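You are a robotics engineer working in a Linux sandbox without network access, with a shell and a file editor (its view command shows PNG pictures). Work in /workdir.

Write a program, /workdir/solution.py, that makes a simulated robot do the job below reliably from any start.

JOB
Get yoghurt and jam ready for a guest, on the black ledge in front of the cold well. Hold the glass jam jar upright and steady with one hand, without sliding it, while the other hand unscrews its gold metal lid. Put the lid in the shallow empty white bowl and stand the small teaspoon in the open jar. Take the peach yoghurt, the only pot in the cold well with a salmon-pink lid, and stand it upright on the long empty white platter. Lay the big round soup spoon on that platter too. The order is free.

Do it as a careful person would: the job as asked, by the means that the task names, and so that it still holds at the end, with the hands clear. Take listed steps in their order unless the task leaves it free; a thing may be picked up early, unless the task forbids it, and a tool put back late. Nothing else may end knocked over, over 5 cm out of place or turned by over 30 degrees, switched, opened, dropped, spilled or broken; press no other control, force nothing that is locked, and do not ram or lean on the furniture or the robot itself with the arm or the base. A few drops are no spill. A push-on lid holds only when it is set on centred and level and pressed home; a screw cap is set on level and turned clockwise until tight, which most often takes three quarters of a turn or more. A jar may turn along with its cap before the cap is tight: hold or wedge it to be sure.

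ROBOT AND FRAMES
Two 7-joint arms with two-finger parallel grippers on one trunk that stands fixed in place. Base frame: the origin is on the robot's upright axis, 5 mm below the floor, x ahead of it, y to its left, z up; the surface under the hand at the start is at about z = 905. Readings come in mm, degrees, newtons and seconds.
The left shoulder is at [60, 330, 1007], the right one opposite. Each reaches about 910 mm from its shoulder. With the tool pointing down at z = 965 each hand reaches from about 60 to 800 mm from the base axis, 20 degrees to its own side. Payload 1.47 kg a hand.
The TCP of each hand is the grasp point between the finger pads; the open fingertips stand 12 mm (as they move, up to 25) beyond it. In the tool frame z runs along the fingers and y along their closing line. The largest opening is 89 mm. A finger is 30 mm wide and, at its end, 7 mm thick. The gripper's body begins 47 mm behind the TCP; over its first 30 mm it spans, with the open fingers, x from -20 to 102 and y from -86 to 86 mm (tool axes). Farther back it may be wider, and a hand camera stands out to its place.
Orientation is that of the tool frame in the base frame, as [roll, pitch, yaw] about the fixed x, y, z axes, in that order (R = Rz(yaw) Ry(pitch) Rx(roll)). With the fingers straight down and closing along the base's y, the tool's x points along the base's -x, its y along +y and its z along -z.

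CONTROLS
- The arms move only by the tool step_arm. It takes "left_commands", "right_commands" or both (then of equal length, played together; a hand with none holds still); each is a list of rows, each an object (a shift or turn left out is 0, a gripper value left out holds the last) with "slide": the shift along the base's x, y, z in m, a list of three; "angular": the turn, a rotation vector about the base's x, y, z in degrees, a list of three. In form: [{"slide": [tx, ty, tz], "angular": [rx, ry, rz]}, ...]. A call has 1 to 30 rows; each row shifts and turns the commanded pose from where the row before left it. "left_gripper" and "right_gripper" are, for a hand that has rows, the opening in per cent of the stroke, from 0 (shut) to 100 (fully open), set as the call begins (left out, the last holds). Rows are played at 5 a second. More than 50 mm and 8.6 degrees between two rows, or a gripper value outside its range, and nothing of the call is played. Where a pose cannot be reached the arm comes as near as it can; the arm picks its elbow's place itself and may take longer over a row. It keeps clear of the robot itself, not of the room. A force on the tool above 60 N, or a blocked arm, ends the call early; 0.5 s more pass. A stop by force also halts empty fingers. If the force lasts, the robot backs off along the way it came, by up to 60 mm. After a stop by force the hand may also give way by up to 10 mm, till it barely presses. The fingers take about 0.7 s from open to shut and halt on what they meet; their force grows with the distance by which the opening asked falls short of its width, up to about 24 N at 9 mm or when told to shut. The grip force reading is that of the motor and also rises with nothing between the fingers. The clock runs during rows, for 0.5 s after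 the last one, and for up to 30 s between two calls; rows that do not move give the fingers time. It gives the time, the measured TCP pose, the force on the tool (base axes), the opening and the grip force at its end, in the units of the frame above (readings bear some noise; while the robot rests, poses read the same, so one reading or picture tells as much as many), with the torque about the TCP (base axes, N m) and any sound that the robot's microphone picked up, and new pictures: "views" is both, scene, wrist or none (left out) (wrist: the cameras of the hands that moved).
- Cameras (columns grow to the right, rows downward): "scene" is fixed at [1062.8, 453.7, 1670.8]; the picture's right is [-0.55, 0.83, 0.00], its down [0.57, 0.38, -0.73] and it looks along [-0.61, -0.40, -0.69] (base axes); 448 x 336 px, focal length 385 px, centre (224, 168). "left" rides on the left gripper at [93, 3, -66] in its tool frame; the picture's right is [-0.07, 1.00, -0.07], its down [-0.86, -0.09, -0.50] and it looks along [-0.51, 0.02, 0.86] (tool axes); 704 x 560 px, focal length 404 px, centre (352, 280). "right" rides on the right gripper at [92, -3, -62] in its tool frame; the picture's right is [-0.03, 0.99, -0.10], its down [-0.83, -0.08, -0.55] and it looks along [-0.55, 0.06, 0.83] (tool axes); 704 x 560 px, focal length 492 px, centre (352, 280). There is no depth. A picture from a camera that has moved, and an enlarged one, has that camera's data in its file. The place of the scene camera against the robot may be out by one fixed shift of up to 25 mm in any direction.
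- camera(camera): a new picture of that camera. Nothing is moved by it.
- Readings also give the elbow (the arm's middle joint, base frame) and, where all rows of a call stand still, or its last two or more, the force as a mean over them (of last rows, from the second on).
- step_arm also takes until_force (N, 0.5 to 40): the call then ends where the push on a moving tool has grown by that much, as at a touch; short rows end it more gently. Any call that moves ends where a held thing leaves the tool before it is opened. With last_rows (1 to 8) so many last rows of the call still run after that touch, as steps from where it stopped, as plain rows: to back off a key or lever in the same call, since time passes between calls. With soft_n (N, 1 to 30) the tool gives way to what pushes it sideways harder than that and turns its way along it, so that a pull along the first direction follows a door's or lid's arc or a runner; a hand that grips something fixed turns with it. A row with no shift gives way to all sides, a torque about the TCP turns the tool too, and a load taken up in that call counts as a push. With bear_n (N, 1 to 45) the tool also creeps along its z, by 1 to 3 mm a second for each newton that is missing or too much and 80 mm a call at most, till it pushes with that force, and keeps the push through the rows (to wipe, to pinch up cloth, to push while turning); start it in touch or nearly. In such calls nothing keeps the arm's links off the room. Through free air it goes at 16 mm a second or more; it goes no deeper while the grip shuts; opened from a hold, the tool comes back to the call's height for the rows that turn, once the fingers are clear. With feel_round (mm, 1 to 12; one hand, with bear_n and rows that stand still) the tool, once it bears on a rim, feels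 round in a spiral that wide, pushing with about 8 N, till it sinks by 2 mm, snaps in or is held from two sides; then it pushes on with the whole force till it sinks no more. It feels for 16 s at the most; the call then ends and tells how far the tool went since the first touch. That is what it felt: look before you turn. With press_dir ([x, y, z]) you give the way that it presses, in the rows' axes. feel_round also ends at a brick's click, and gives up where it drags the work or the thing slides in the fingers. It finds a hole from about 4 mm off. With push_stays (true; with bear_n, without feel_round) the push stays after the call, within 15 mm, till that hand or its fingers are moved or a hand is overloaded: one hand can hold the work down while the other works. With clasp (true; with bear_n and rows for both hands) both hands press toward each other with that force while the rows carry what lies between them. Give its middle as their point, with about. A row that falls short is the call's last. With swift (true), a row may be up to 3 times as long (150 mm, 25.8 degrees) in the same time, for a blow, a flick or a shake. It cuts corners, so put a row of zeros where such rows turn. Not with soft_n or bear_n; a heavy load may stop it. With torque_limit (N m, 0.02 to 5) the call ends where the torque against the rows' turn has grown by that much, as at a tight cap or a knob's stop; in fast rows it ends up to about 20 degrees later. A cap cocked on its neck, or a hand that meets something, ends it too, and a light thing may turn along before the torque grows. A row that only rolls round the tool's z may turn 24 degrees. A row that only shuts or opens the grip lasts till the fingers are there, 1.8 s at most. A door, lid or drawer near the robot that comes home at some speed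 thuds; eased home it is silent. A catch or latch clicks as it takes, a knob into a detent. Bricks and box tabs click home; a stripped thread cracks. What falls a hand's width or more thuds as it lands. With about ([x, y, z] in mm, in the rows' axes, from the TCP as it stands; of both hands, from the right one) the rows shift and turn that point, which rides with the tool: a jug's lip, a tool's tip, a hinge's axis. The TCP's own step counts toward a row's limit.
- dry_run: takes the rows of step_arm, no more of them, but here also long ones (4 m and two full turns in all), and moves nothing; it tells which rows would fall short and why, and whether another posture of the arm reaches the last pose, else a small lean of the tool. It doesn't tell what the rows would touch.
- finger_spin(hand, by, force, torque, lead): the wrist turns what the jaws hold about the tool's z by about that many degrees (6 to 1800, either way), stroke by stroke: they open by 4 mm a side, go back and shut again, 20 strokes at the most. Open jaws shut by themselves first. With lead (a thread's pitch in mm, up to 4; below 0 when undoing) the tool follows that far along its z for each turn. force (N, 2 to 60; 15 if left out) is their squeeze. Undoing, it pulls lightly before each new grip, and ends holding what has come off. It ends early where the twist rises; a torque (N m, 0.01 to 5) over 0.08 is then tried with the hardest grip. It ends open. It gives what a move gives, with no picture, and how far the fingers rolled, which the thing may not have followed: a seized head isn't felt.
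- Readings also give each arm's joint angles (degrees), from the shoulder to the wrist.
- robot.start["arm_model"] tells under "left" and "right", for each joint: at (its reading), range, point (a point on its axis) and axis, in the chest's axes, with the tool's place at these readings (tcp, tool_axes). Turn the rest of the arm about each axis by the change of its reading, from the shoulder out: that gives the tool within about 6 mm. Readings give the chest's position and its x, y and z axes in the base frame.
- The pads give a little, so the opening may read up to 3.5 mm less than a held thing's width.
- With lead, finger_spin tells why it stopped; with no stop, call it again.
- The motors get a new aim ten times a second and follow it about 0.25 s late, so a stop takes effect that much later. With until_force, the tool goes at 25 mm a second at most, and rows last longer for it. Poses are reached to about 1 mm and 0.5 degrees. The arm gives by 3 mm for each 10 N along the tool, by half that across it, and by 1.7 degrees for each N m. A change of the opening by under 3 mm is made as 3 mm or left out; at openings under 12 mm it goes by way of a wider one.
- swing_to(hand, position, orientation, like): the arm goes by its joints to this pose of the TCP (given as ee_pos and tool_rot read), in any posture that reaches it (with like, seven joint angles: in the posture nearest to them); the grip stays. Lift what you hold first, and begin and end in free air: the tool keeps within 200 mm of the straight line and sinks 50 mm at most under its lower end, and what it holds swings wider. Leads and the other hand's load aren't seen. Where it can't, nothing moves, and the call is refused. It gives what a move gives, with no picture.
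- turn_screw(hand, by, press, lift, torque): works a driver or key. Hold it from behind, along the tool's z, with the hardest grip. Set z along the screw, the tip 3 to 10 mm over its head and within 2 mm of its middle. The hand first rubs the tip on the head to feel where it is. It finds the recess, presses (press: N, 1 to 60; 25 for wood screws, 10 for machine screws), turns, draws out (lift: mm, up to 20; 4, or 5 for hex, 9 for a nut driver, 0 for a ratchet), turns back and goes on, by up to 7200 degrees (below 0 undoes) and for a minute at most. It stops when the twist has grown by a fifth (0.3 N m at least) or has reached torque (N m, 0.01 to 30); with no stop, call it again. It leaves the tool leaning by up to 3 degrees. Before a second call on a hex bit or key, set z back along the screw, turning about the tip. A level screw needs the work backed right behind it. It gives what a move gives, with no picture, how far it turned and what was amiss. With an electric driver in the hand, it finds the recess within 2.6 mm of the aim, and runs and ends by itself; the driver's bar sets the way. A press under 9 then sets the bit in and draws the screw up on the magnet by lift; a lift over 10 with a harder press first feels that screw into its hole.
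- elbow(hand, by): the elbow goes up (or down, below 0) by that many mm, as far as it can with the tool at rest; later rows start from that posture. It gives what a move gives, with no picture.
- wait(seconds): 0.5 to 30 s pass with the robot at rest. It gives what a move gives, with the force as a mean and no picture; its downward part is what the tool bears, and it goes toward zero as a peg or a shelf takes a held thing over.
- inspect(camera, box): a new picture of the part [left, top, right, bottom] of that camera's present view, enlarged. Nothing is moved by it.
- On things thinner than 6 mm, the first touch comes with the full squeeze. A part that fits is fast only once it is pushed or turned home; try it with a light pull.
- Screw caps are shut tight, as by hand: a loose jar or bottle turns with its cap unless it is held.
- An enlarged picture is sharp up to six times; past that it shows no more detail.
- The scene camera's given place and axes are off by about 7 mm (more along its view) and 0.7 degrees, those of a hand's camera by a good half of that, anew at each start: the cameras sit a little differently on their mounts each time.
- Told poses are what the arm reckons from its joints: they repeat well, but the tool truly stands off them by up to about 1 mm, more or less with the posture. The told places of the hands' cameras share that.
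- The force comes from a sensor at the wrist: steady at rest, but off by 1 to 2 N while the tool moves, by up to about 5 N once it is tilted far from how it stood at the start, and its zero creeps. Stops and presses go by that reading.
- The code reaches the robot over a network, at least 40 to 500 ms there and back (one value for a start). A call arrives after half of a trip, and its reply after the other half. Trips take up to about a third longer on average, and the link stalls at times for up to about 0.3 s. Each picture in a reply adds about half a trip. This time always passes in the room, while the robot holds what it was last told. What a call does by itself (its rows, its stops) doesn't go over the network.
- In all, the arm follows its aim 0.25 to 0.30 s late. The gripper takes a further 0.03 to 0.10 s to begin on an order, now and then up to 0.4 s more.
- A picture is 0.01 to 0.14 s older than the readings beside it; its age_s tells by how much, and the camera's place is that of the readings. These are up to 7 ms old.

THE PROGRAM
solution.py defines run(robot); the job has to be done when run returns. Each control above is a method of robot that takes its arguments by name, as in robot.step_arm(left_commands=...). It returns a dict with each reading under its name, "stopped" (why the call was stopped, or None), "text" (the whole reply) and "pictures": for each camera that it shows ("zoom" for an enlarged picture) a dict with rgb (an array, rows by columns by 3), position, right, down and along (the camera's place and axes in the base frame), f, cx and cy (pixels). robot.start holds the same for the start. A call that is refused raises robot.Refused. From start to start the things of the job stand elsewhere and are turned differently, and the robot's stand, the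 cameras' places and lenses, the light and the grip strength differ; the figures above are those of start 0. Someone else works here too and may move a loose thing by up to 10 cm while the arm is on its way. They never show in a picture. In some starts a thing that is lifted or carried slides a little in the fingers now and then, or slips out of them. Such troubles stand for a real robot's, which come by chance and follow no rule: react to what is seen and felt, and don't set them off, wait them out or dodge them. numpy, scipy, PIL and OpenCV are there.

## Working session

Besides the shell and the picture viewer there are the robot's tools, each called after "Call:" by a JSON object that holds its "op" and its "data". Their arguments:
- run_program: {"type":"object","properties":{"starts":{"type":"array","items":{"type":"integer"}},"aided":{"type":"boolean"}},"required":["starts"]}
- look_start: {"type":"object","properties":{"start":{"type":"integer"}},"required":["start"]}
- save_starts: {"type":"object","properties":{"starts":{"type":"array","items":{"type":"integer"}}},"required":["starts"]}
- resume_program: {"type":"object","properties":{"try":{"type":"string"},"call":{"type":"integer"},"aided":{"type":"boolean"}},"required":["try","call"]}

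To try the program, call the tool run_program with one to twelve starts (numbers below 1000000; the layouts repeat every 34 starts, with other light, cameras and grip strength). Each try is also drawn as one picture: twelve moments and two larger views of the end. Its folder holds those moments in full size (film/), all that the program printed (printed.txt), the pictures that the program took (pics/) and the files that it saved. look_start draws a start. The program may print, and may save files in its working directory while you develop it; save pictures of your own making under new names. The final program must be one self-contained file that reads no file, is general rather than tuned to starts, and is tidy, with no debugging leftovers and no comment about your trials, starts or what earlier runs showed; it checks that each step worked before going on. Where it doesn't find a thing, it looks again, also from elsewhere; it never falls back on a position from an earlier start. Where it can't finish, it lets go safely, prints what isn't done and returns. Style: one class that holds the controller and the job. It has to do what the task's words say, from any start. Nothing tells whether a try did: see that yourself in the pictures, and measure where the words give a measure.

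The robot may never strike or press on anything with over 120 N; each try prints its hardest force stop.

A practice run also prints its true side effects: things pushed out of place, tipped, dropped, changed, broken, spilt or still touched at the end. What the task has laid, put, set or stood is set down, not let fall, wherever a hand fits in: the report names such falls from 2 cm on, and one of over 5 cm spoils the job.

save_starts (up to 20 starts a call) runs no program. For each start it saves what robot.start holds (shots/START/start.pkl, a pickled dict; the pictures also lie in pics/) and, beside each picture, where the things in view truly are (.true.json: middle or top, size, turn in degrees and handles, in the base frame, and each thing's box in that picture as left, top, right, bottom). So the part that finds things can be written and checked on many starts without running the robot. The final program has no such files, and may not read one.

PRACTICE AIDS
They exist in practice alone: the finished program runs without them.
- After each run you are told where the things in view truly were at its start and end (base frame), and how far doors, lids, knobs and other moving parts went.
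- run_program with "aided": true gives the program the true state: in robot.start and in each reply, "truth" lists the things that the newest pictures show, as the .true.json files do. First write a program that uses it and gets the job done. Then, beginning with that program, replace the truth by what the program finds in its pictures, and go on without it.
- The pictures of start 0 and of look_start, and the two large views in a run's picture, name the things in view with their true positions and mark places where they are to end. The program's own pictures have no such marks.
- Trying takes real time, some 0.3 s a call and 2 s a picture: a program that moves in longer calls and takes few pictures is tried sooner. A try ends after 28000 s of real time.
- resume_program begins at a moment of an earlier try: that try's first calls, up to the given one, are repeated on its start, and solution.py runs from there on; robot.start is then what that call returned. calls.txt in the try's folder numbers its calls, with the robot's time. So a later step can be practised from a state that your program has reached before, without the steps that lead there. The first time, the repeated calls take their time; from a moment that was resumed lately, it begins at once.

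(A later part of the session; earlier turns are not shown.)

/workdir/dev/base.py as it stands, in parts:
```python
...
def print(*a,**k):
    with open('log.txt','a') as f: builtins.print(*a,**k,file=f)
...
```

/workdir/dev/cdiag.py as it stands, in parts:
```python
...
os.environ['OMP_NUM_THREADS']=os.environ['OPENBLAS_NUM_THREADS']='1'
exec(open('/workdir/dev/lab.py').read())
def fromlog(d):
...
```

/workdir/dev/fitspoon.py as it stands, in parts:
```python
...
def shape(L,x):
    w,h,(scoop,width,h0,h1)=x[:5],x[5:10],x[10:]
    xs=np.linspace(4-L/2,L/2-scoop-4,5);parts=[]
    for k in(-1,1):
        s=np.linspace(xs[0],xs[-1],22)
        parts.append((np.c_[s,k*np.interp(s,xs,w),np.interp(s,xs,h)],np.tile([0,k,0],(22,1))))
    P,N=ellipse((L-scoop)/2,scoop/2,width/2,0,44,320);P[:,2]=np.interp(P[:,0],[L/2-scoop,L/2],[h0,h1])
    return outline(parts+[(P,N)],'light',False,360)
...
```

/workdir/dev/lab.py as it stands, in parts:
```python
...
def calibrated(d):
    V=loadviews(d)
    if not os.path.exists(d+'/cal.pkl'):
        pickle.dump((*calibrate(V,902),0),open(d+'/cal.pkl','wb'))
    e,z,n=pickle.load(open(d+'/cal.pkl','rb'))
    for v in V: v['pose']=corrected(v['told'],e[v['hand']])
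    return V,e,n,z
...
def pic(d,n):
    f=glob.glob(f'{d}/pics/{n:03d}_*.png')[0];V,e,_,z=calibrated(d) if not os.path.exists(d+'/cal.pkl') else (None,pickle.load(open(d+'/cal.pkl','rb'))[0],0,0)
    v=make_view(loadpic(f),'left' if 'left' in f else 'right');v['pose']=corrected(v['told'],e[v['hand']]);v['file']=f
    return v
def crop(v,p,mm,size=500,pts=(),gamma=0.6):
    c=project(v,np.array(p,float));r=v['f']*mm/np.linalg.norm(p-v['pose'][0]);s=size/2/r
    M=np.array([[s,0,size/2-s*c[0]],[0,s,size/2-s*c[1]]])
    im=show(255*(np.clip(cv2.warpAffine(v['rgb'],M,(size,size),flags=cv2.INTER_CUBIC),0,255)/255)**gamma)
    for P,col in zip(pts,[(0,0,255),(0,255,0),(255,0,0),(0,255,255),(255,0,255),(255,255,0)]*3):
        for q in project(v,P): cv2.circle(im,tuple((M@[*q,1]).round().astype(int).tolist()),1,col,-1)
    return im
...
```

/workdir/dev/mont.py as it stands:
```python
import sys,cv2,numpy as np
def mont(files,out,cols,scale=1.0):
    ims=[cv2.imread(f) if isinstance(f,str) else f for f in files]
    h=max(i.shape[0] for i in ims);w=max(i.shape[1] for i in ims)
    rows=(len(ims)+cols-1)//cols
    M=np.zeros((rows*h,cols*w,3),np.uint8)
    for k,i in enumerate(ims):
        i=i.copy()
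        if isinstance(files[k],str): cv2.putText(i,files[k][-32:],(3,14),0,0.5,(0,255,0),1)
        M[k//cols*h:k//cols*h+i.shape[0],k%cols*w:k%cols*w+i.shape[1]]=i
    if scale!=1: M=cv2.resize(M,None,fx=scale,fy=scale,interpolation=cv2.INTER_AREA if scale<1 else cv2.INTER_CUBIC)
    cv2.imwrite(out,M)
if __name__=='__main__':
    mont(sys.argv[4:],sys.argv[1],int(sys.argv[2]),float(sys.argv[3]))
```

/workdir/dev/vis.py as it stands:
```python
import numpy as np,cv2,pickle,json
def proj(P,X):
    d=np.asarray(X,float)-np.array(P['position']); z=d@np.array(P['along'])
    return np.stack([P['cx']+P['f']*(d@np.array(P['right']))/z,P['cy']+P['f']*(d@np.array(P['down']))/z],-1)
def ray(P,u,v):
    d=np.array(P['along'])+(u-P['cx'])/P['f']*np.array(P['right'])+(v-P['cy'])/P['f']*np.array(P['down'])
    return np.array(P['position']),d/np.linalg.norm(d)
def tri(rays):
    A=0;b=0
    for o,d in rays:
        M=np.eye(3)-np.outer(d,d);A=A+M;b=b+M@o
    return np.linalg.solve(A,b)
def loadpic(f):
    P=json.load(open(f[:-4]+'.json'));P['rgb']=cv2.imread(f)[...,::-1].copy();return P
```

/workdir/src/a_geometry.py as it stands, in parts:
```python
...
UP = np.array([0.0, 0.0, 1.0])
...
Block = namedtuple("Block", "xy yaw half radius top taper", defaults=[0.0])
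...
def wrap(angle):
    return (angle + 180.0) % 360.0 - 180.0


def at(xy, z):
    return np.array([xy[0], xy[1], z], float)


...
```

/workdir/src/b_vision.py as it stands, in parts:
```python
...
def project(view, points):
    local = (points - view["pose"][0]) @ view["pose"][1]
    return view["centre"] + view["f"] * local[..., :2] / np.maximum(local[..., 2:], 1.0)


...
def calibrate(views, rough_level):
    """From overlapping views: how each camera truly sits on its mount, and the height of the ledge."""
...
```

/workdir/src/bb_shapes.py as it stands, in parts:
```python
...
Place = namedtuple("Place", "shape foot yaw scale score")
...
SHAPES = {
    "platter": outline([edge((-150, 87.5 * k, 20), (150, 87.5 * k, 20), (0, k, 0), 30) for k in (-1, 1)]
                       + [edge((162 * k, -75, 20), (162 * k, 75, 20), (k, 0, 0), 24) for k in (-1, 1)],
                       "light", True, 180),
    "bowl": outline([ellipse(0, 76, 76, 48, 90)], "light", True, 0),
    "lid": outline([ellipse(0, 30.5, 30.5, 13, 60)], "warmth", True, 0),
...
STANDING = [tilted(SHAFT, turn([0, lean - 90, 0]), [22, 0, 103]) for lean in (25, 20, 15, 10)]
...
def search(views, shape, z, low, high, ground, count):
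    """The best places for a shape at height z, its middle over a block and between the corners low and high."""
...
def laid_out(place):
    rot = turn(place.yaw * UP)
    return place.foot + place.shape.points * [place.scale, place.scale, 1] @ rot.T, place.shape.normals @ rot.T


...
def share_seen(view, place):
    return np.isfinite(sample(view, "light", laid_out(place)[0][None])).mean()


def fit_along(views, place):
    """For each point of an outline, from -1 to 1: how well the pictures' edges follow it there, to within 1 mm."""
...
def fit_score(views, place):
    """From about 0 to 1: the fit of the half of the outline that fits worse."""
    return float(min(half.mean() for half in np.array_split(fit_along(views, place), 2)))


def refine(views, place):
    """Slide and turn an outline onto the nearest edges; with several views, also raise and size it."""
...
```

```bash
cd /workdir && cat src/bb_shapes.py; sed -n 1,60p src/c_motion.py
```

```text
# ---------------------------------------------------------------------------- finding things

# A thing's outline (points over its foot, outward normals), the picture layer in which it stands out,
# whether it is known to be the brighter side, the turn after which it looks the same, and the way it faces.
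Shape = namedtuple("Shape", "points normals layer brighter period face", defaults=[UP])
# Where a shape stands: the middle of its foot, its heading, its scale and how well it fits the pictures.
Place = namedtuple("Place", "shape foot yaw scale score")


def ellipse(middle, long, wide, height, count, span=360, facing=1):
    angles = np.radians((np.arange(count) + 0.5) * span / count - span / 2)
    points = np.column_stack([middle + long * np.cos(angles), wide * np.sin(angles), np.full(count, height)])
    normals = np.column_stack([wide * np.cos(angles), long * np.sin(angles), np.zeros(count)])
    return points, facing * normals / np.linalg.norm(normals, axis=1, keepdims=True)


def edge(start, end, normal, count):
    return np.linspace(start, end, count), np.tile(normal, (count, 1))


def outline(parts, layer, brighter, period):
    return Shape(*(np.vstack(rows) for rows in zip(*parts)), layer, brighter, period)


def spoon_outline(length, scoop, width, height):
    end, neck = 4 - length / 2, length / 2 - scoop - 4
    butt = ellipse(end, -4, length / 28, 2.5, 6, 120, facing=-1)
    sides = [edge((end, k * length / 28, 2.5), (neck, k * length / 60, 0.9 * height), (0, k, 0), 20) for k in (-1, 1)]
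    head = ellipse((length - scoop) / 2, scoop / 2, width / 2, 0.8 * height, 46, 320)
    return outline([butt, *sides, head], "light", False, 360)


def tilted(shape, rot, shift=0.0):
    return shape._replace(points=shape.points @ rot.T + shift, normals=shape.normals @ rot.T, face=rot @ shape.face)


SHAPES = {
    "platter": outline([edge((-150, 87.5 * k, 20), (150, 87.5 * k, 20), (0, k, 0), 30) for k in (-1, 1)]
                       + [edge((162 * k, -75, 20), (162 * k, 75, 20), (k, 0, 0), 24) for k in (-1, 1)],
                       "light", True, 180),
    "bowl": outline([ellipse(0, 76, 76, 48, 90)], "light", True, 0),
    "lid": outline([ellipse(0, 30.5, 30.5, 13, 60)], "warmth", True, 0),
    "pot": outline([ellipse(0, 36.5, 36.5, 66, 60), ellipse(0, 17.5, 17.5, 66, 40, facing=-1)], "warmth", True, 0),
    "jar": outline([ellipse(0, 28, 28, 102, 60), ellipse(0, 25, 25, 102, 60)], "light", False, 0),
    "soup spoon": spoon_outline(177, 48, 47, 18),
    "teaspoon": spoon_outline(140, 46, 29, 14),
}
# The teaspoon's handle as it leans more or less on the jar's rim, over the jar's foot.
SHAFT = outline([edge((-35, 2.7 * k, 0), (30, 4.9 * k, 0), (0, k, 0), 22) for k in (-1, 1)], "light", False, 360)
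STANDING = [tilted(SHAFT, turn([0, lean - 90, 0]), [22, 0, 103]) for lean in (25, 20, 15, 10)]
FAINT_EDGE = 0.05


def agreement(slope, brighter):
    """Slopes (complex) brought to about unit length; where the sign doesn't count, their angle is doubled."""
    unit = slope * (1 / np.hypot(np.abs(slope), FAINT_EDGE))
    return -unit if brighter else unit ** 2


def edge_field(views, layer, grid, brighter):
    """The edges on which the views agree, on a level grid."""
    cell = grid[1, 0, 0] - grid[0, 0, 0]
    fields = []
    for view in views:
        along_x, along_y = np.gradient(cv2.GaussianBlur(sample(view, layer, grid), (5, 5), 0.8), cell)
        fields.append(agreement(along_x + 1j * along_y, brighter))
    return mean_seen(fields, doubt=0.5).astype(np.complex64)


def search(views, shape, z, low, high, ground, count):
    """The best places for a shape at height z, its middle over a block and between the corners low and high."""
    size = np.linalg.norm(shape.points[:, :2], axis=1).max()
    cell = 2.5 if size > 100 else 1.5
    grid = plane(np.subtract(low, size), np.add(high, size), z + shape.points[:, 2].mean(), cell)
    padded = [fft.next_fast_len(n) for n in grid.shape[:2]]
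    spectrum = fft.fft2(edge_field(views, shape.layer, grid, shape.brighter), padded)
    best, best_yaw = np.full(grid.shape[:2], -1.0), np.zeros(grid.shape[:2])
    for yaw in np.arange(0, max(shape.period, 1), np.degrees(2.5 * cell / size)):
        points, normals = (rows @ turn(yaw * UP).T for rows in shape[:2])
        kernels = np.zeros((2, *padded), np.complex64)
        np.add.at(kernels, (2 * np.arange(len(points)) // len(points), *np.round(points[:, :2] / cell).astype(int).T),
                  (normals[:, 0] + 1j * normals[:, 1]) ** (1 if shape.brighter else 2) * 2 / len(points))
        score = fft.ifft2(spectrum * fft.fft2(kernels).conj()).real.min(0)[:grid.shape[0], :grid.shape[1]]
        best_yaw[score > best] = yaw
        best = np.maximum(best, score)
    inside = (grid[..., :2] >= low).all(-1) & (grid[..., :2] <= high).all(-1)
    best[~inside | (plan_distance(ground, grid) > -5)] = -1
    places = []
    while len(places) < count and best.max() > 0.1:
        peak = np.unravel_index(best.argmax(), best.shape)
        places.append(refine(views, Place(shape, at(grid[peak], z), best_yaw[peak], 1.0, 0.0)))
        best[np.linalg.norm(grid - grid[peak], axis=-1) < 25] = -1
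    return sorted(places, key=lambda place: -place.score)


def stands(place):
    return place.shape.face[2] < 0.6


def axes_of(place):
    """The axes of a thing that lies level or dips along its length."""
    return turn(place.yaw * UP) @ turn([0, np.degrees(np.arcsin(place.shape.face[0])), 0])


def laid_out(place):
    rot = turn(place.yaw * UP)
    return place.foot + place.shape.points * [place.scale, place.scale, 1] @ rot.T, place.shape.normals @ rot.T


def overlap(place, other):
    """The share of an outline that runs along another."""
    return np.mean(cdist(laid_out(place)[0][:, :2], laid_out(other)[0][:, :2]).min(1) < 6)


def share_seen(view, place):
    return np.isfinite(sample(view, "light", laid_out(place)[0][None])).mean()


def fit_along(views, place):
    """For each point of an outline, from -1 to 1: how well the pictures' edges follow it there, to within 1 mm."""
    shape, (points, normals) = place.shape, laid_out(place)
    tangents = np.cross(turn(place.yaw * UP) @ shape.face, normals)
    cross = points[:, None] + np.stack([normals, -normals, tangents, -tangents], 1)
    slopes = [[sample(view, shape.layer, cross + off * normals[:, None]) @ np.array([1, -1, 1j, -1j]) / 2
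               for view in views] for off in (-1, 0, 1)]
    return mean_seen(agreement(np.array(slopes), shape.brighter).real.max(0))


def fit_score(views, place):
    """From about 0 to 1: the fit of the half of the outline that fits worse."""
    return float(min(half.mean() for half in np.array_split(fit_along(views, place), 2)))


def refine(views, place):
    """Slide and turn an outline onto the nearest edges; with several views, also raise and size it."""
    offsets = np.arange(-6, 6.01, 0.25)
    play = np.array([20, 20, 2.5, 10, 0.03] if len(views) > 1 else [20, 20, 0.01, 10, 0.0001])
    change, start, shape = np.zeros(5), place, place.shape
    for window in (4, 2.5, 1.5, 1.2):
        points, normals = laid_out(place)
        arms = (points - place.foot) * [1, 1, 0]
        normal_matrix, pull = np.diag(play ** -2.0), -change / play ** 2
        for view in views:
            profile = sample(view, shape.layer, points[:, None] + offsets[:, None] * normals[:, None])
            slope = -4 * ndimage.gaussian_filter1d(profile, 2.5, axis=1, order=1, mode="nearest")
            slope = np.nan_to_num(slope if shape.brighter else np.abs(slope))
            peaks = (slope > FAINT_EDGE) & (slope == ndimage.maximum_filter1d(slope, 3, axis=1))
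            appeal = peaks * np.minimum(slope, 0.25) * np.exp(-0.5 * (offsets / window) ** 2)
            sight = points - view["pose"][0]
            rates = np.column_stack([normals[:, :2], -np.sum(sight * normals, 1) / np.minimum(sight[:, 2], -1),
                                     np.radians(np.cross(arms, normals)[:, 2]), np.sum(arms * normals, 1)])
            weighted = rates.T * appeal.max(1)
            normal_matrix += weighted @ rates
            pull += weighted @ offsets[appeal.argmax(1)]
        change += np.linalg.solve(normal_matrix, pull)
        place = Place(shape, start.foot + change[:3], start.yaw + change[3], start.scale + change[4], 0.0)
    return place._replace(score=fit_score(views, place))


def propped(views, place):
    """The best fit near a place for a long thing that may lie aslant on a rim."""
    shapes = [tilted(place.shape, turn([0, pitch, 0])) for pitch in range(-24, 25, 6)]
    return max((refine(views, place._replace(shape=shape, foot=place.foot + rise * UP))
                for shape in shapes for rise in (0, 6)), key=lambda place: place.score + place.shape.face[2])


def best_line(slopes, grid, headings, low, high):
    """The heading and offset (low to high) of the straight edge that gets brighter along that heading."""
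    best = []
    for heading in headings:
        offset = np.round((grid @ toward(heading) - low) / 2).astype(int)
        within = (offset >= 0) & (offset < (high - low) / 2)
        votes = np.bincount(offset[within], slopes[within] @ toward(heading)[:2])
        best.append((votes.max(), heading, low + 2 * votes.argmax()))
    return max(best)[1:]


def lid_hue(view, place):
    """The hue of a pot's lid against its own white label: 0 is red, 60 yellow."""
    points = laid_out(place)[0][:60]
    middle = points.mean(0)
    coloured, white = (np.nanmedian(sample(view, "rgb", middle + np.multiply.outer(rings, points - middle)), (0, 1))
                       for rings in ([0.57, 0.9], [0.4, 0.43]))
    red, green, blue = coloured / (white + 1)
    return np.degrees(np.arctan2(0.866 * (green - blue), red - (green + blue) / 2))


# ---------------------------------------------------------------------------- the things of the job

# Where each thing is to end.
HOME = {"soup spoon": "platter", "lid": "bowl", "pot": "platter", "teaspoon": "jar"}
# For each spoon, the one for which it may be mistaken.
SPOONS = {"soup spoon": "teaspoon", "teaspoon": "soup spoon"}
# Length, width, corner radius and height.
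BULK = {"platter": (326, 176, 10, 22), "bowl": (152, 152, 76, 50), "jar": (72, 72, 36, 103), "lid": (62, 62, 31, 14),
        "pot": (72, 72, 36, 66), "soup spoon": (177, 46, 20, 18), "teaspoon": (140, 29, 14, 14)}
# The heights over the ledge at which a thing may stand.
LEVELS = {"platter": (0,), "bowl": (0,), "jar": (0,), "lid": (92, 3), "pot": (-130, 2),
          "soup spoon": (0, 6), "teaspoon": (0, 6)}
# The score from which an outline counts as found.
LEAST_SCORE = {"platter": 0.6, "bowl": 0.6, "jar": 0.58, "lid": 0.72, "pot": 0.52, "soup spoon": 0.63, "teaspoon": 0.66}
# The hue of the peach yoghurt's lid.
SALMON = 10
# The width of a spoon's handle.
HANDLE = 8
# The openings between which the fingers have hold of a thing.
WIDTHS = {"jar": (62, 80), "lid": (54, 68), "pot": (50, 80), "soup spoon": (2, 53), "teaspoon": (2, 35)}
# A thing in a hand: its foot, its axes and its balls in the tool frame.
Held = namedtuple("Held", "name hand foot axes balls")


def load_balls(name):
    """A carried thing as rows of (x, y, z, radius) over its foot."""
    long, wide, _, height = BULK[name]
    if long > wide:
        return np.array([(x, 0, height / 2, height / 2) for x in np.linspace(-0.45, 0.45, 9) * long]
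                        + [(long / 2 - 23, k * (wide - height) / 2, height / 2, height / 2) for k in (-1, 1)])
    return np.array([(*((long / 2 - 7) * toward(heading)[:2]), z, 7)
                     for heading in range(0, 360, 30) for z in (7, height - 7)])


class Breakfast:
    """The controller of both arms and the job that it does."""

    def __init__(self, robot):
        self.robot = robot
        self.state = robot.start
        self.arms = {hand: read_arm_model(robot.start, hand) for hand in SIDE}
        self.command = {hand: self.pose(hand) for hand in SIDE}
        self.mount = {hand: self.camera_mount(hand) for hand in SIDE}
        self.mount_error = {hand: np.zeros(6) for hand in SIDE}
        self.random = np.random.default_rng(0)
        self.table = 905.0
        self.room = {"counter": Block(np.array([900.0, 0.0]), 0.0, (680.0, 2000.0), 0.0, self.table + 125)}
        self.places = {}
        self.held = None
        self.setbacks = 0         # how often the present step has gone wrong
        self.dead_ends = []       # a thing and a hand, for each time that it couldn't bring the thing home
        self.ways_out = []        # hands that have reached in, each with the pose to which it backs out
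        self.lost = set(BULK)     # things that have to be looked for
        self.fallen = set()       # things that fell and have yet to be set down by hand
        self.hard_to_see = set()  # things that a close look missed although they were in their place

    # ------------------------------------------------------------------------ readings

    def pose(self, hand):
        rot = Rotation.from_euler("xyz", self.state[hand + "_tool_rot"], degrees=True)
        return np.array(self.state[hand + "_ee_pos"]), rot.as_matrix()

    def joints(self, hand):
        return np.radians(self.state[hand + "_joint angles"])

    def opening(self, hand):
        return self.state[hand + "_width"]

    def force(self, hand):
        return np.array(self.state[hand + "_force"])

    def bearing(self, hand, point):
        """The heading from a hand's shoulder to a point."""
        return heading_of(point[:2] - self.arms[hand]["point"][1, :2])

    def stretch(self, hand, points):
        """The level distance from a hand's shoulder to points."""
        return np.linalg.norm(points[..., :2] - self.arms[hand]["point"][1, :2], axis=-1)

    def holds(self, hand):
        return self.held is not None and self.held.hand == hand

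    def grips(self, hand, name):
        return WIDTHS[name][0] < self.opening(hand) < WIDTHS[name][1]

    # ------------------------------------------------------------------------ planning

    def whim(self):
        """A random bonus for a choice; it grows with the setbacks, so that new attempts go other ways."""
        return 12 * max(self.setbacks - 1, 0) * self.random.normal()

    def tool_balls(self, hand):
        balls = hand_balls(self.opening(hand))
        return np.vstack([balls, self.held.balls]) if self.holds(hand) else balls
```

```bash
cd /workdir && python3 - <<'EOF'
import re
s=open('dev/lab.py').read()
s=s.replace("pickle.dump(calibrate(V,902),open(d+'/cal.pkl','wb'))","pickle.dump((*calibrate(V,902),0),open(d+'/cal.pkl','wb'))")
open('dev/lab.py','w').write(s)
EOF
cat > /tmp/r186.py <<'EOF'
exec(open('/workdir/dev/lab.py').read())
d='/workdir/runs/041_start186'
V,e,n,z=calibrated(d)
print('table',z)
ledge=Block(np.array([450.,0]),0,(200,2000),0,z)
lid=search(V,SHAPES['lid'],z+92,(200,-720),(720,720),ledge,1)[0]
print('lid',lid.foot,lid.score)
foot=at(lid.foot,z)
for ns in ([257,262,268],[273,278]):
    W=[pic(d,k) for k in ns]
    leans=[Place(s,foot,y,1.0,0.0) for s in STANDING for y in range(0,360,4)]
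    b=refine(W,max(leans,key=lambda p:fit_score(W,p)))
    print(ns,'standing',b.foot,b.yaw,round(b.score,2),[(round(fit_score([v],b),2),round(share_seen(v,b),2)) for v in W])
    for lv in (0,6):
        print([(p.foot.round(),round(p.yaw),round(p.score,2),[round(fit_score([v],p),2) for v in W]) for p in search(W,SHAPES['teaspoon'],z+lv,(195,-565),(555,-205),ledge,3)])
    if ns[0]==257:
        cv2.imwrite('/tmp/m.png',np.hstack([crop(v,foot+100*UP,70,500,[laid_out(b)[0]]) for v in W]))
EOF
python3 /tmp/r186.py
```

```text
table 907.1365602668003
lid [ 387.2 -250.8  999.6] 0.9748061706088789
[257, 262, 268] standing [ 387.9 -251.   907.5] 253.59692446890548 0.59 [(0.66, np.float64(1.0)), (0.52, np.float64(1.0)), (0.19, np.float64(0.48))]
[(array([ 365., -443.,  906.]), 358, 0.52, [0.69, 0.53, 0.34]), (array([ 379., -516.,  907.]), 100, 0.48, [0.4, 0.32, 0.54]), (array([ 390., -445.,  907.]), 191, 0.48, [0.41, 0.53, 0.51])]
[(array([ 368., -441.,  913.]), 354, 0.51, [0.58, 0.54, 0.42]), (array([ 336., -440.,  912.]), 338, 0.51, [0.51, 0.47, 0.48]), (array([ 419., -452.,  912.]), 190, 0.42, [0.33, 0.57, 0.28])]
[273, 278] standing [ 384.1 -251.8  907.4] 287.90168516981385 0.63 [(0.52, np.float64(1.0)), (0.73, np.float64(1.0))]
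[(array([ 368., -445.,  907.]), 355, 0.56, [0.6, 0.41]), (array([ 387., -493.,  908.]), 53, 0.45, [0.48, 0.26]), (array([ 276., -288.,  907.]), 264, 0.45, [0.49, 0.32])]
[(array([ 385., -493.,  914.]), 65, 0.57, [0.54, 0.21]), (array([ 369., -442.,  914.]), 355, 0.55, [0.7, 0.31]), (array([ 458., -458.,  914.]), 164, 0.47, [0.61, 0.33])]
```

View /tmp/m.png

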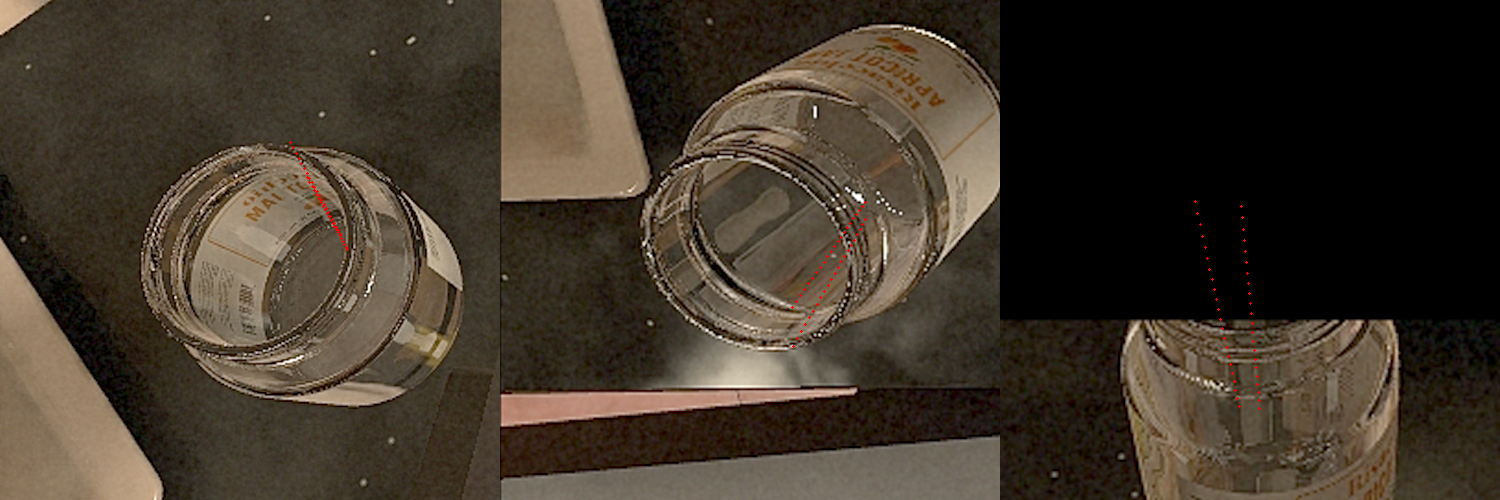

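```bash
cd /workdir && cat > /tmp/r186b.py <<'EOF'
exec(open('/workdir/dev/lab.py').read())
d='/workdir/runs/041_start186'
V,e,n,z=calibrated(d)
ledge=Block(np.array([450.,0]),0,(200,2000),0,z)
W=[pic(d,k) for k in [257,262,268]]
p=search(W,SHAPES['teaspoon'],z,(345,-465),(385,-425),ledge,1)[0]
cv2.imwrite('/tmp/m.png',np.hstack([crop(v,p.foot,90,560,[laid_out(p)[0]]) for v in W]))
for v in W: print([round(h.mean(),2) for h in np.array_split(fit_along([v],p),2)])
EOF
python3 /tmp/r186b.py; for s in 181 182 183 184 185 187 188 189 190 191 193; do echo $s $(ls runs/041_start$s/pics/*.png | xargs -n1 basename | sort -n | tail -13 | tr '\n' ' ' | sed 's/.png//g'); done
```

```text
[np.float64(0.83), np.float64(0.61)]
[np.float64(0.78), np.float64(0.54)]
[np.float64(0.93), np.float64(0.42)]
181 323_left 329_left 335_left 352_right 358_right 364_right 371_right 378_right 383_right 389_right 398_left 403_left 408_left
182 402_left 417_left 422_left 427_left 435_left 441_left 447_left 459_right 464_right 469_right 477_left 482_left 488_left
183 288_left 293_left 300_left 319_right 324_right 329_right 335_right 342_right 347_right 352_right 362_left 367_left 372_left
184 379_left 384_left 391_left 403_left 409_left 414_left 419_left 430_right 436_right 441_right 449_left 454_left 460_left
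185 284_left 290_left 296_left 313_right 318_right 324_right 329_right 336_right 342_right 347_right 356_left 362_left 367_left
187 271_left 292_right 298_right 305_right 312_right 318_right 325_right 332_right 337_right 343_right 352_left 357_left 363_left
188 245_right 256_left 263_left 269_left 284_right 290_right 295_right 300_right 308_right 313_right 320_left 326_left 331_left
189 245_left 250_left 257_left 271_right 276_right 282_right 287_right 294_right 300_right 305_right 315_left 320_left 329_left
190 269_right 276_right 295_right 300_right 305_right 313_right 318_right 323_right 329_right 334_right 342_left 348_left 353_left
191 259_left 279_right 284_right 290_right 297_right 302_right 308_right 315_right 320_right 326_right 335_left 340_left 346_left
193 312_right 318_right 324_right 338_left 343_left 348_left 354_left 365_right 370_right 376_right 384_left 389_left 394_left
```

View /tmp/m.png

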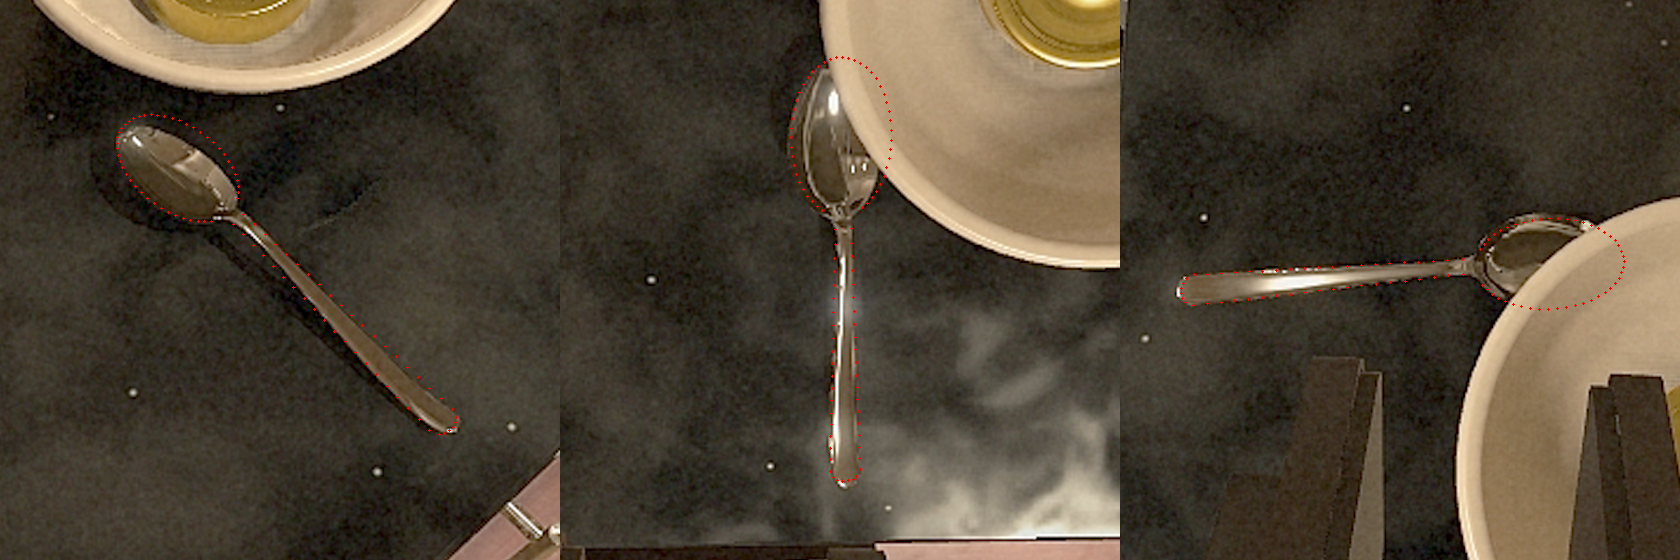

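```bash
cd /workdir && cat > /tmp/st1.py <<'EOF'
exec(open('/workdir/dev/lab.py').read())
from multiprocessing import Pool
def job(d):
    V,e,n,z=calibrated(d)
    files=sorted([int(os.path.basename(f).split('_')[0]) for f in glob.glob(d+'/pics/*.png') if '/000_' not in f])
    ledge=Block(np.array([450.,0]),0,(250,2000),0,z)
    lid=search(V,SHAPES['lid'],z+92,(200,-720),(720,720),ledge,1)[0]
    foot=at(lid.foot,z)
    W=[pic(d,k) for k in files[-13:]]
    # views aimed at the jar's mouth
    def aimed(v,p): return np.linalg.norm(project(v,p)-v['centre'])
    cand=[k for k,v in enumerate(W) if aimed(v,foot+102*UP)<150 and np.linalg.norm(v['pose'][0]-foot-102*UP)>290]
    jar=search([W[k] for k in cand],SHAPES['jar'],z,foot[:2]-120,foot[:2]+120,ledge,1)[0]
    cand=[files[-13:][k] for k in cand]
    return d,jar.foot,jar.score,cand,z
if __name__=='__main__':
    D=sorted(glob.glob('/workdir/runs/041_*')+glob.glob('/workdir/runs/031_*'))
    with Pool(2) as p: R=p.map(job,D)
    for r in R: print(r)
    pickle.dump(R,open('/tmp/st1.pkl','wb'))
EOF
time python3 /tmp/st1.py
```

```text
('/workdir/runs/031_start170', array([551.7,  42.3, 904.9]), 0.7374858261451347, [244, 254, 257, 260, 265, 268, 271], np.float64(905.1537866607581))
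('/workdir/runs/031_start171', array([367.7, 104.5, 894.9]), 0.7339548491885516, [202, 208, 214, 225, 228, 232, 235], np.float64(895.5246072405239))
('/workdir/runs/031_start172', array([479.7,   4.8, 891.9]), 0.6642676919642321, [239, 248, 251, 255, 259, 262, 265], np.float64(891.9675587428353))
('/workdir/runs/031_start173', array([536. ,  40.8, 896.7]), 0.6445981603170456, [240, 250, 253, 256, 261, 264, 267], np.float64(898.1468567546408))
('/workdir/runs/031_start174', array([524.9, -74.2, 896.9]), 0.6655367798118934, [253, 268, 272, 275, 279, 283, 286], np.float64(897.0365553063723))
('/workdir/runs/031_start175', array([ 354.4, -208.4,  896.6]), 0.7381870510971483, [199, 206, 213, 223, 226, 229, 232], np.float64(896.3170209351966))
('/workdir/runs/031_start176', array([ 391.8, -123.1,  900. ]), 0.6846258856979804, [202, 209, 215, 224, 227, 231, 234], np.float64(898.8638893484936))
('/workdir/runs/031_start177', array([523.8, 191. , 901. ]), 0.7718948325572853, [253, 263, 266, 269, 273, 277, 280], np.float64(900.267064023))
('/workdir/runs/031_start178', array([ 468. , -284.6,  900.5]), 0.6587195688846804, [243, 251, 255, 258, 262, 265, 268], np.float64(901.0982252245626))
('/workdir/runs/031_start179', array([ 425. , -112.8,  889.9]), 0.7004362976343183, [214, 224, 230, 233, 236, 242, 245], np.float64(890.5416348948778))
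('/workdir/runs/031_start180', array([ 381.4, -276.5,  904.2]), 0.7231214236145068, [205, 210, 217, 227, 230, 233, 236], np.float64(904.0591709089682))
('/workdir/runs/031_start192', array([ 466.2, -174.1,  889.6]), 0.7296398398797115, [226, 238, 241, 244, 249, 252, 255], np.float64(890.7329487452372))
('/workdir/runs/041_start181', array([ 277.3, -168.5,  901.3]), 0.7510595541512267, [323, 329, 335, 352, 358, 364, 371], np.float64(901.1448611813428))
('/workdir/runs/041_start182', array([530. ,  97.4, 895.8]), 0.722982703154787, [402, 417, 422, 427, 435, 441, 447], np.float64(896.5064316030313))
('/workdir/runs/041_start183', array([ 344.6, -121.8,  894.9]), 0.6585145601577224, [288, 293, 300, 319, 324, 329, 335], np.float64(895.1526176282661))
('/workdir/runs/041_start184', array([424.5, 189.8, 894.5]), 0.7026227027756421, [379, 384, 391, 403, 409, 414, 419], np.float64(894.7717558628643))
('/workdir/runs/041_start185', array([ 438.2, -217. ,  899. ]), 0.720961837893699, [284, 290, 296, 313, 318, 324, 329], np.float64(899.2498679650552))
('/workdir/runs/041_start186', array([ 389.6, -253.5,  905.6]), 0.7546531331095625, [273, 278], np.float64(907.1365602668003))
('/workdir/runs/041_start187', array([ 519.5, -142.7,  906.5]), 0.7447667187113429, [271, 292, 298, 305, 312, 318, 325], np.float64(907.4360175099142))
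('/workdir/runs/041_start188', array([ 400.6, -202. ,  895.3]), 0.6827347041255876, [256, 263, 269, 284, 290, 295, 300], np.float64(896.3297625209918))
('/workdir/runs/041_start189', array([ 388.1, -128.3,  889.8]), 0.6985317487709678, [245, 250, 257, 271, 276, 282, 287], np.float64(890.1756046098018))
('/workdir/runs/041_start190', array([541.2, -40.3, 890.7]), 0.717268621307235, [269, 276, 295, 300, 305, 313, 318, 323], np.float64(891.2041357283888))
('/workdir/runs/041_start191', array([ 586.5, -172.6,  909.2]), 0.662482883730716, [259, 279, 284, 290, 297, 302, 308], np.float64(910.680117269376))
('/workdir/runs/041_start193', array([372.5, 216. , 898.5]), 0.7161382766197014, [312, 318, 324, 338, 343, 348, 354], np.float64(899.3819874465333))
real	1m2.733s
user	1m58.578s
sys	0m4.368s
```

```bash
cd /workdir && cat > /tmp/st2.py <<'EOF'
exec(open('/workdir/dev/lab.py').read())
R=pickle.load(open('/tmp/st1.pkl','rb'))
ims=[]
for d,foot,s,c,z in R:
    groups=[c[-6:-3],c[-3:]] if len(c)>3 else [[257,262,268],c]
    out=[]
    for g in groups:
        W=[pic(d,k) for k in g]
        leans=[Place(s,foot,y,1.0,0.0) for s in STANDING for y in range(0,360,4)]
        sc=np.array([fit_score(W,p) for p in leans])
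        b=refine(W,leans[sc.argmax()])
        far=[k for k,p in enumerate(leans) if abs(wrap(p.yaw-b.yaw))>40]
        b2=refine(W,leans[far[sc[far].argmax()]])
        def top(b):
            f=fit_along(W,b);return f[b.shape.points[:,2]>106].mean()
        out.append(f'best {b.score:.2f} top {top(b):.2f} | other {b2.score:.2f} top {top(b2):.2f}')
    print(d[-3:],'   '.join(out))
    im=crop(W[0],foot+90*UP,70,280);cv2.putText(im,d[-3:],(3,16),0,0.6,(0,255,0),2);ims.append(im)
cv2.imwrite('/tmp/m.png',np.vstack([np.hstack(ims[k:k+6]) for k in range(0,24,6)]))
EOF
time python3 /tmp/st2.py
```

```text
170 best 0.81 top 0.82 | other 0.46 top 0.46   best 0.80 top 0.84 | other 0.49 top 0.37
171 best 0.58 top 0.60 | other 0.46 top 0.56   best 0.84 top 0.80 | other 0.54 top 0.55
172 best 0.78 top 0.80 | other 0.55 top 0.61   best 0.83 top 0.75 | other 0.55 top 0.67
173 best 0.87 top 0.86 | other 0.57 top 0.58   best 0.75 top 0.76 | other 0.55 top 0.48
174 best 0.82 top 0.75 | other 0.63 top 0.63   best 0.78 top 0.69 | other 0.57 top 0.59
175 best 0.53 top 0.59 | other 0.27 top 0.44   best 0.81 top 0.79 | other 0.45 top 0.51
176 best 0.38 top 0.38 | other 0.36 top 0.34   best 0.83 top 0.86 | other 0.61 top 0.64
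177 best 0.77 top 0.75 | other 0.44 top 0.51   best 0.83 top 0.78 | other 0.47 top 0.53
178 best 0.88 top 0.81 | other 0.50 top 0.49   best 0.88 top 0.83 | other 0.50 top 0.58
179 best 0.77 top 0.83 | other 0.61 top 0.54   best 0.79 top 0.79 | other 0.65 top 0.59
180 best 0.52 top 0.53 | other 0.50 top 0.41   best 0.81 top 0.75 | other 0.56 top 0.53
192 best 0.79 top 0.78 | other 0.46 top 0.56   best 0.81 top 0.87 | other 0.51 top 0.50
181 best 0.42 top 0.26 | other 0.40 top 0.39   best 0.64 top 0.66 | other 0.68 top 0.68
182 best 0.78 top 0.78 | other 0.67 top 0.65   best 0.83 top 0.92 | other 0.60 top 0.48
183 best 0.62 top 0.60 | other 0.50 top 0.36   best 0.70 top 0.67 | other 0.59 top 0.57
184 best 0.58 top 0.60 | other 0.51 top 0.52   best 0.67 top 0.66 | other 0.66 top 0.61
185 best 0.46 top 0.61 | other 0.35 top 0.40   best 0.90 top 0.92 | other 0.62 top 0.65
186 best 0.59 top 0.66 | other 0.39 top 0.44   best 0.57 top 0.58 | other 0.57 top 0.54
187 best 0.84 top 0.77 | other 0.52 top 0.46   best 0.81 top 0.77 | other 0.51 top 0.47
188 best 0.47 top 0.53 | other 0.37 top 0.50   best 0.63 top 0.71 | other 0.58 top 0.60
189 best 0.59 top 0.66 | other 0.42 top 0.36   best 0.79 top 0.75 | other 0.76 top 0.71
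190 best 0.76 top 0.70 | other 0.57 top 0.62   best 0.78 top 0.69 | other 0.60 top 0.53
191 best 0.83 top 0.77 | other 0.56 top 0.58   best 0.76 top 0.79 | other 0.57 top 0.50
193 best 0.47 top 0.46 | other 0.43 top 0.46   best 0.71 top 0.82 | other 0.65 top 0.61
real	0m10.949s
user	0m10.857s
sys	0m0.160s
```

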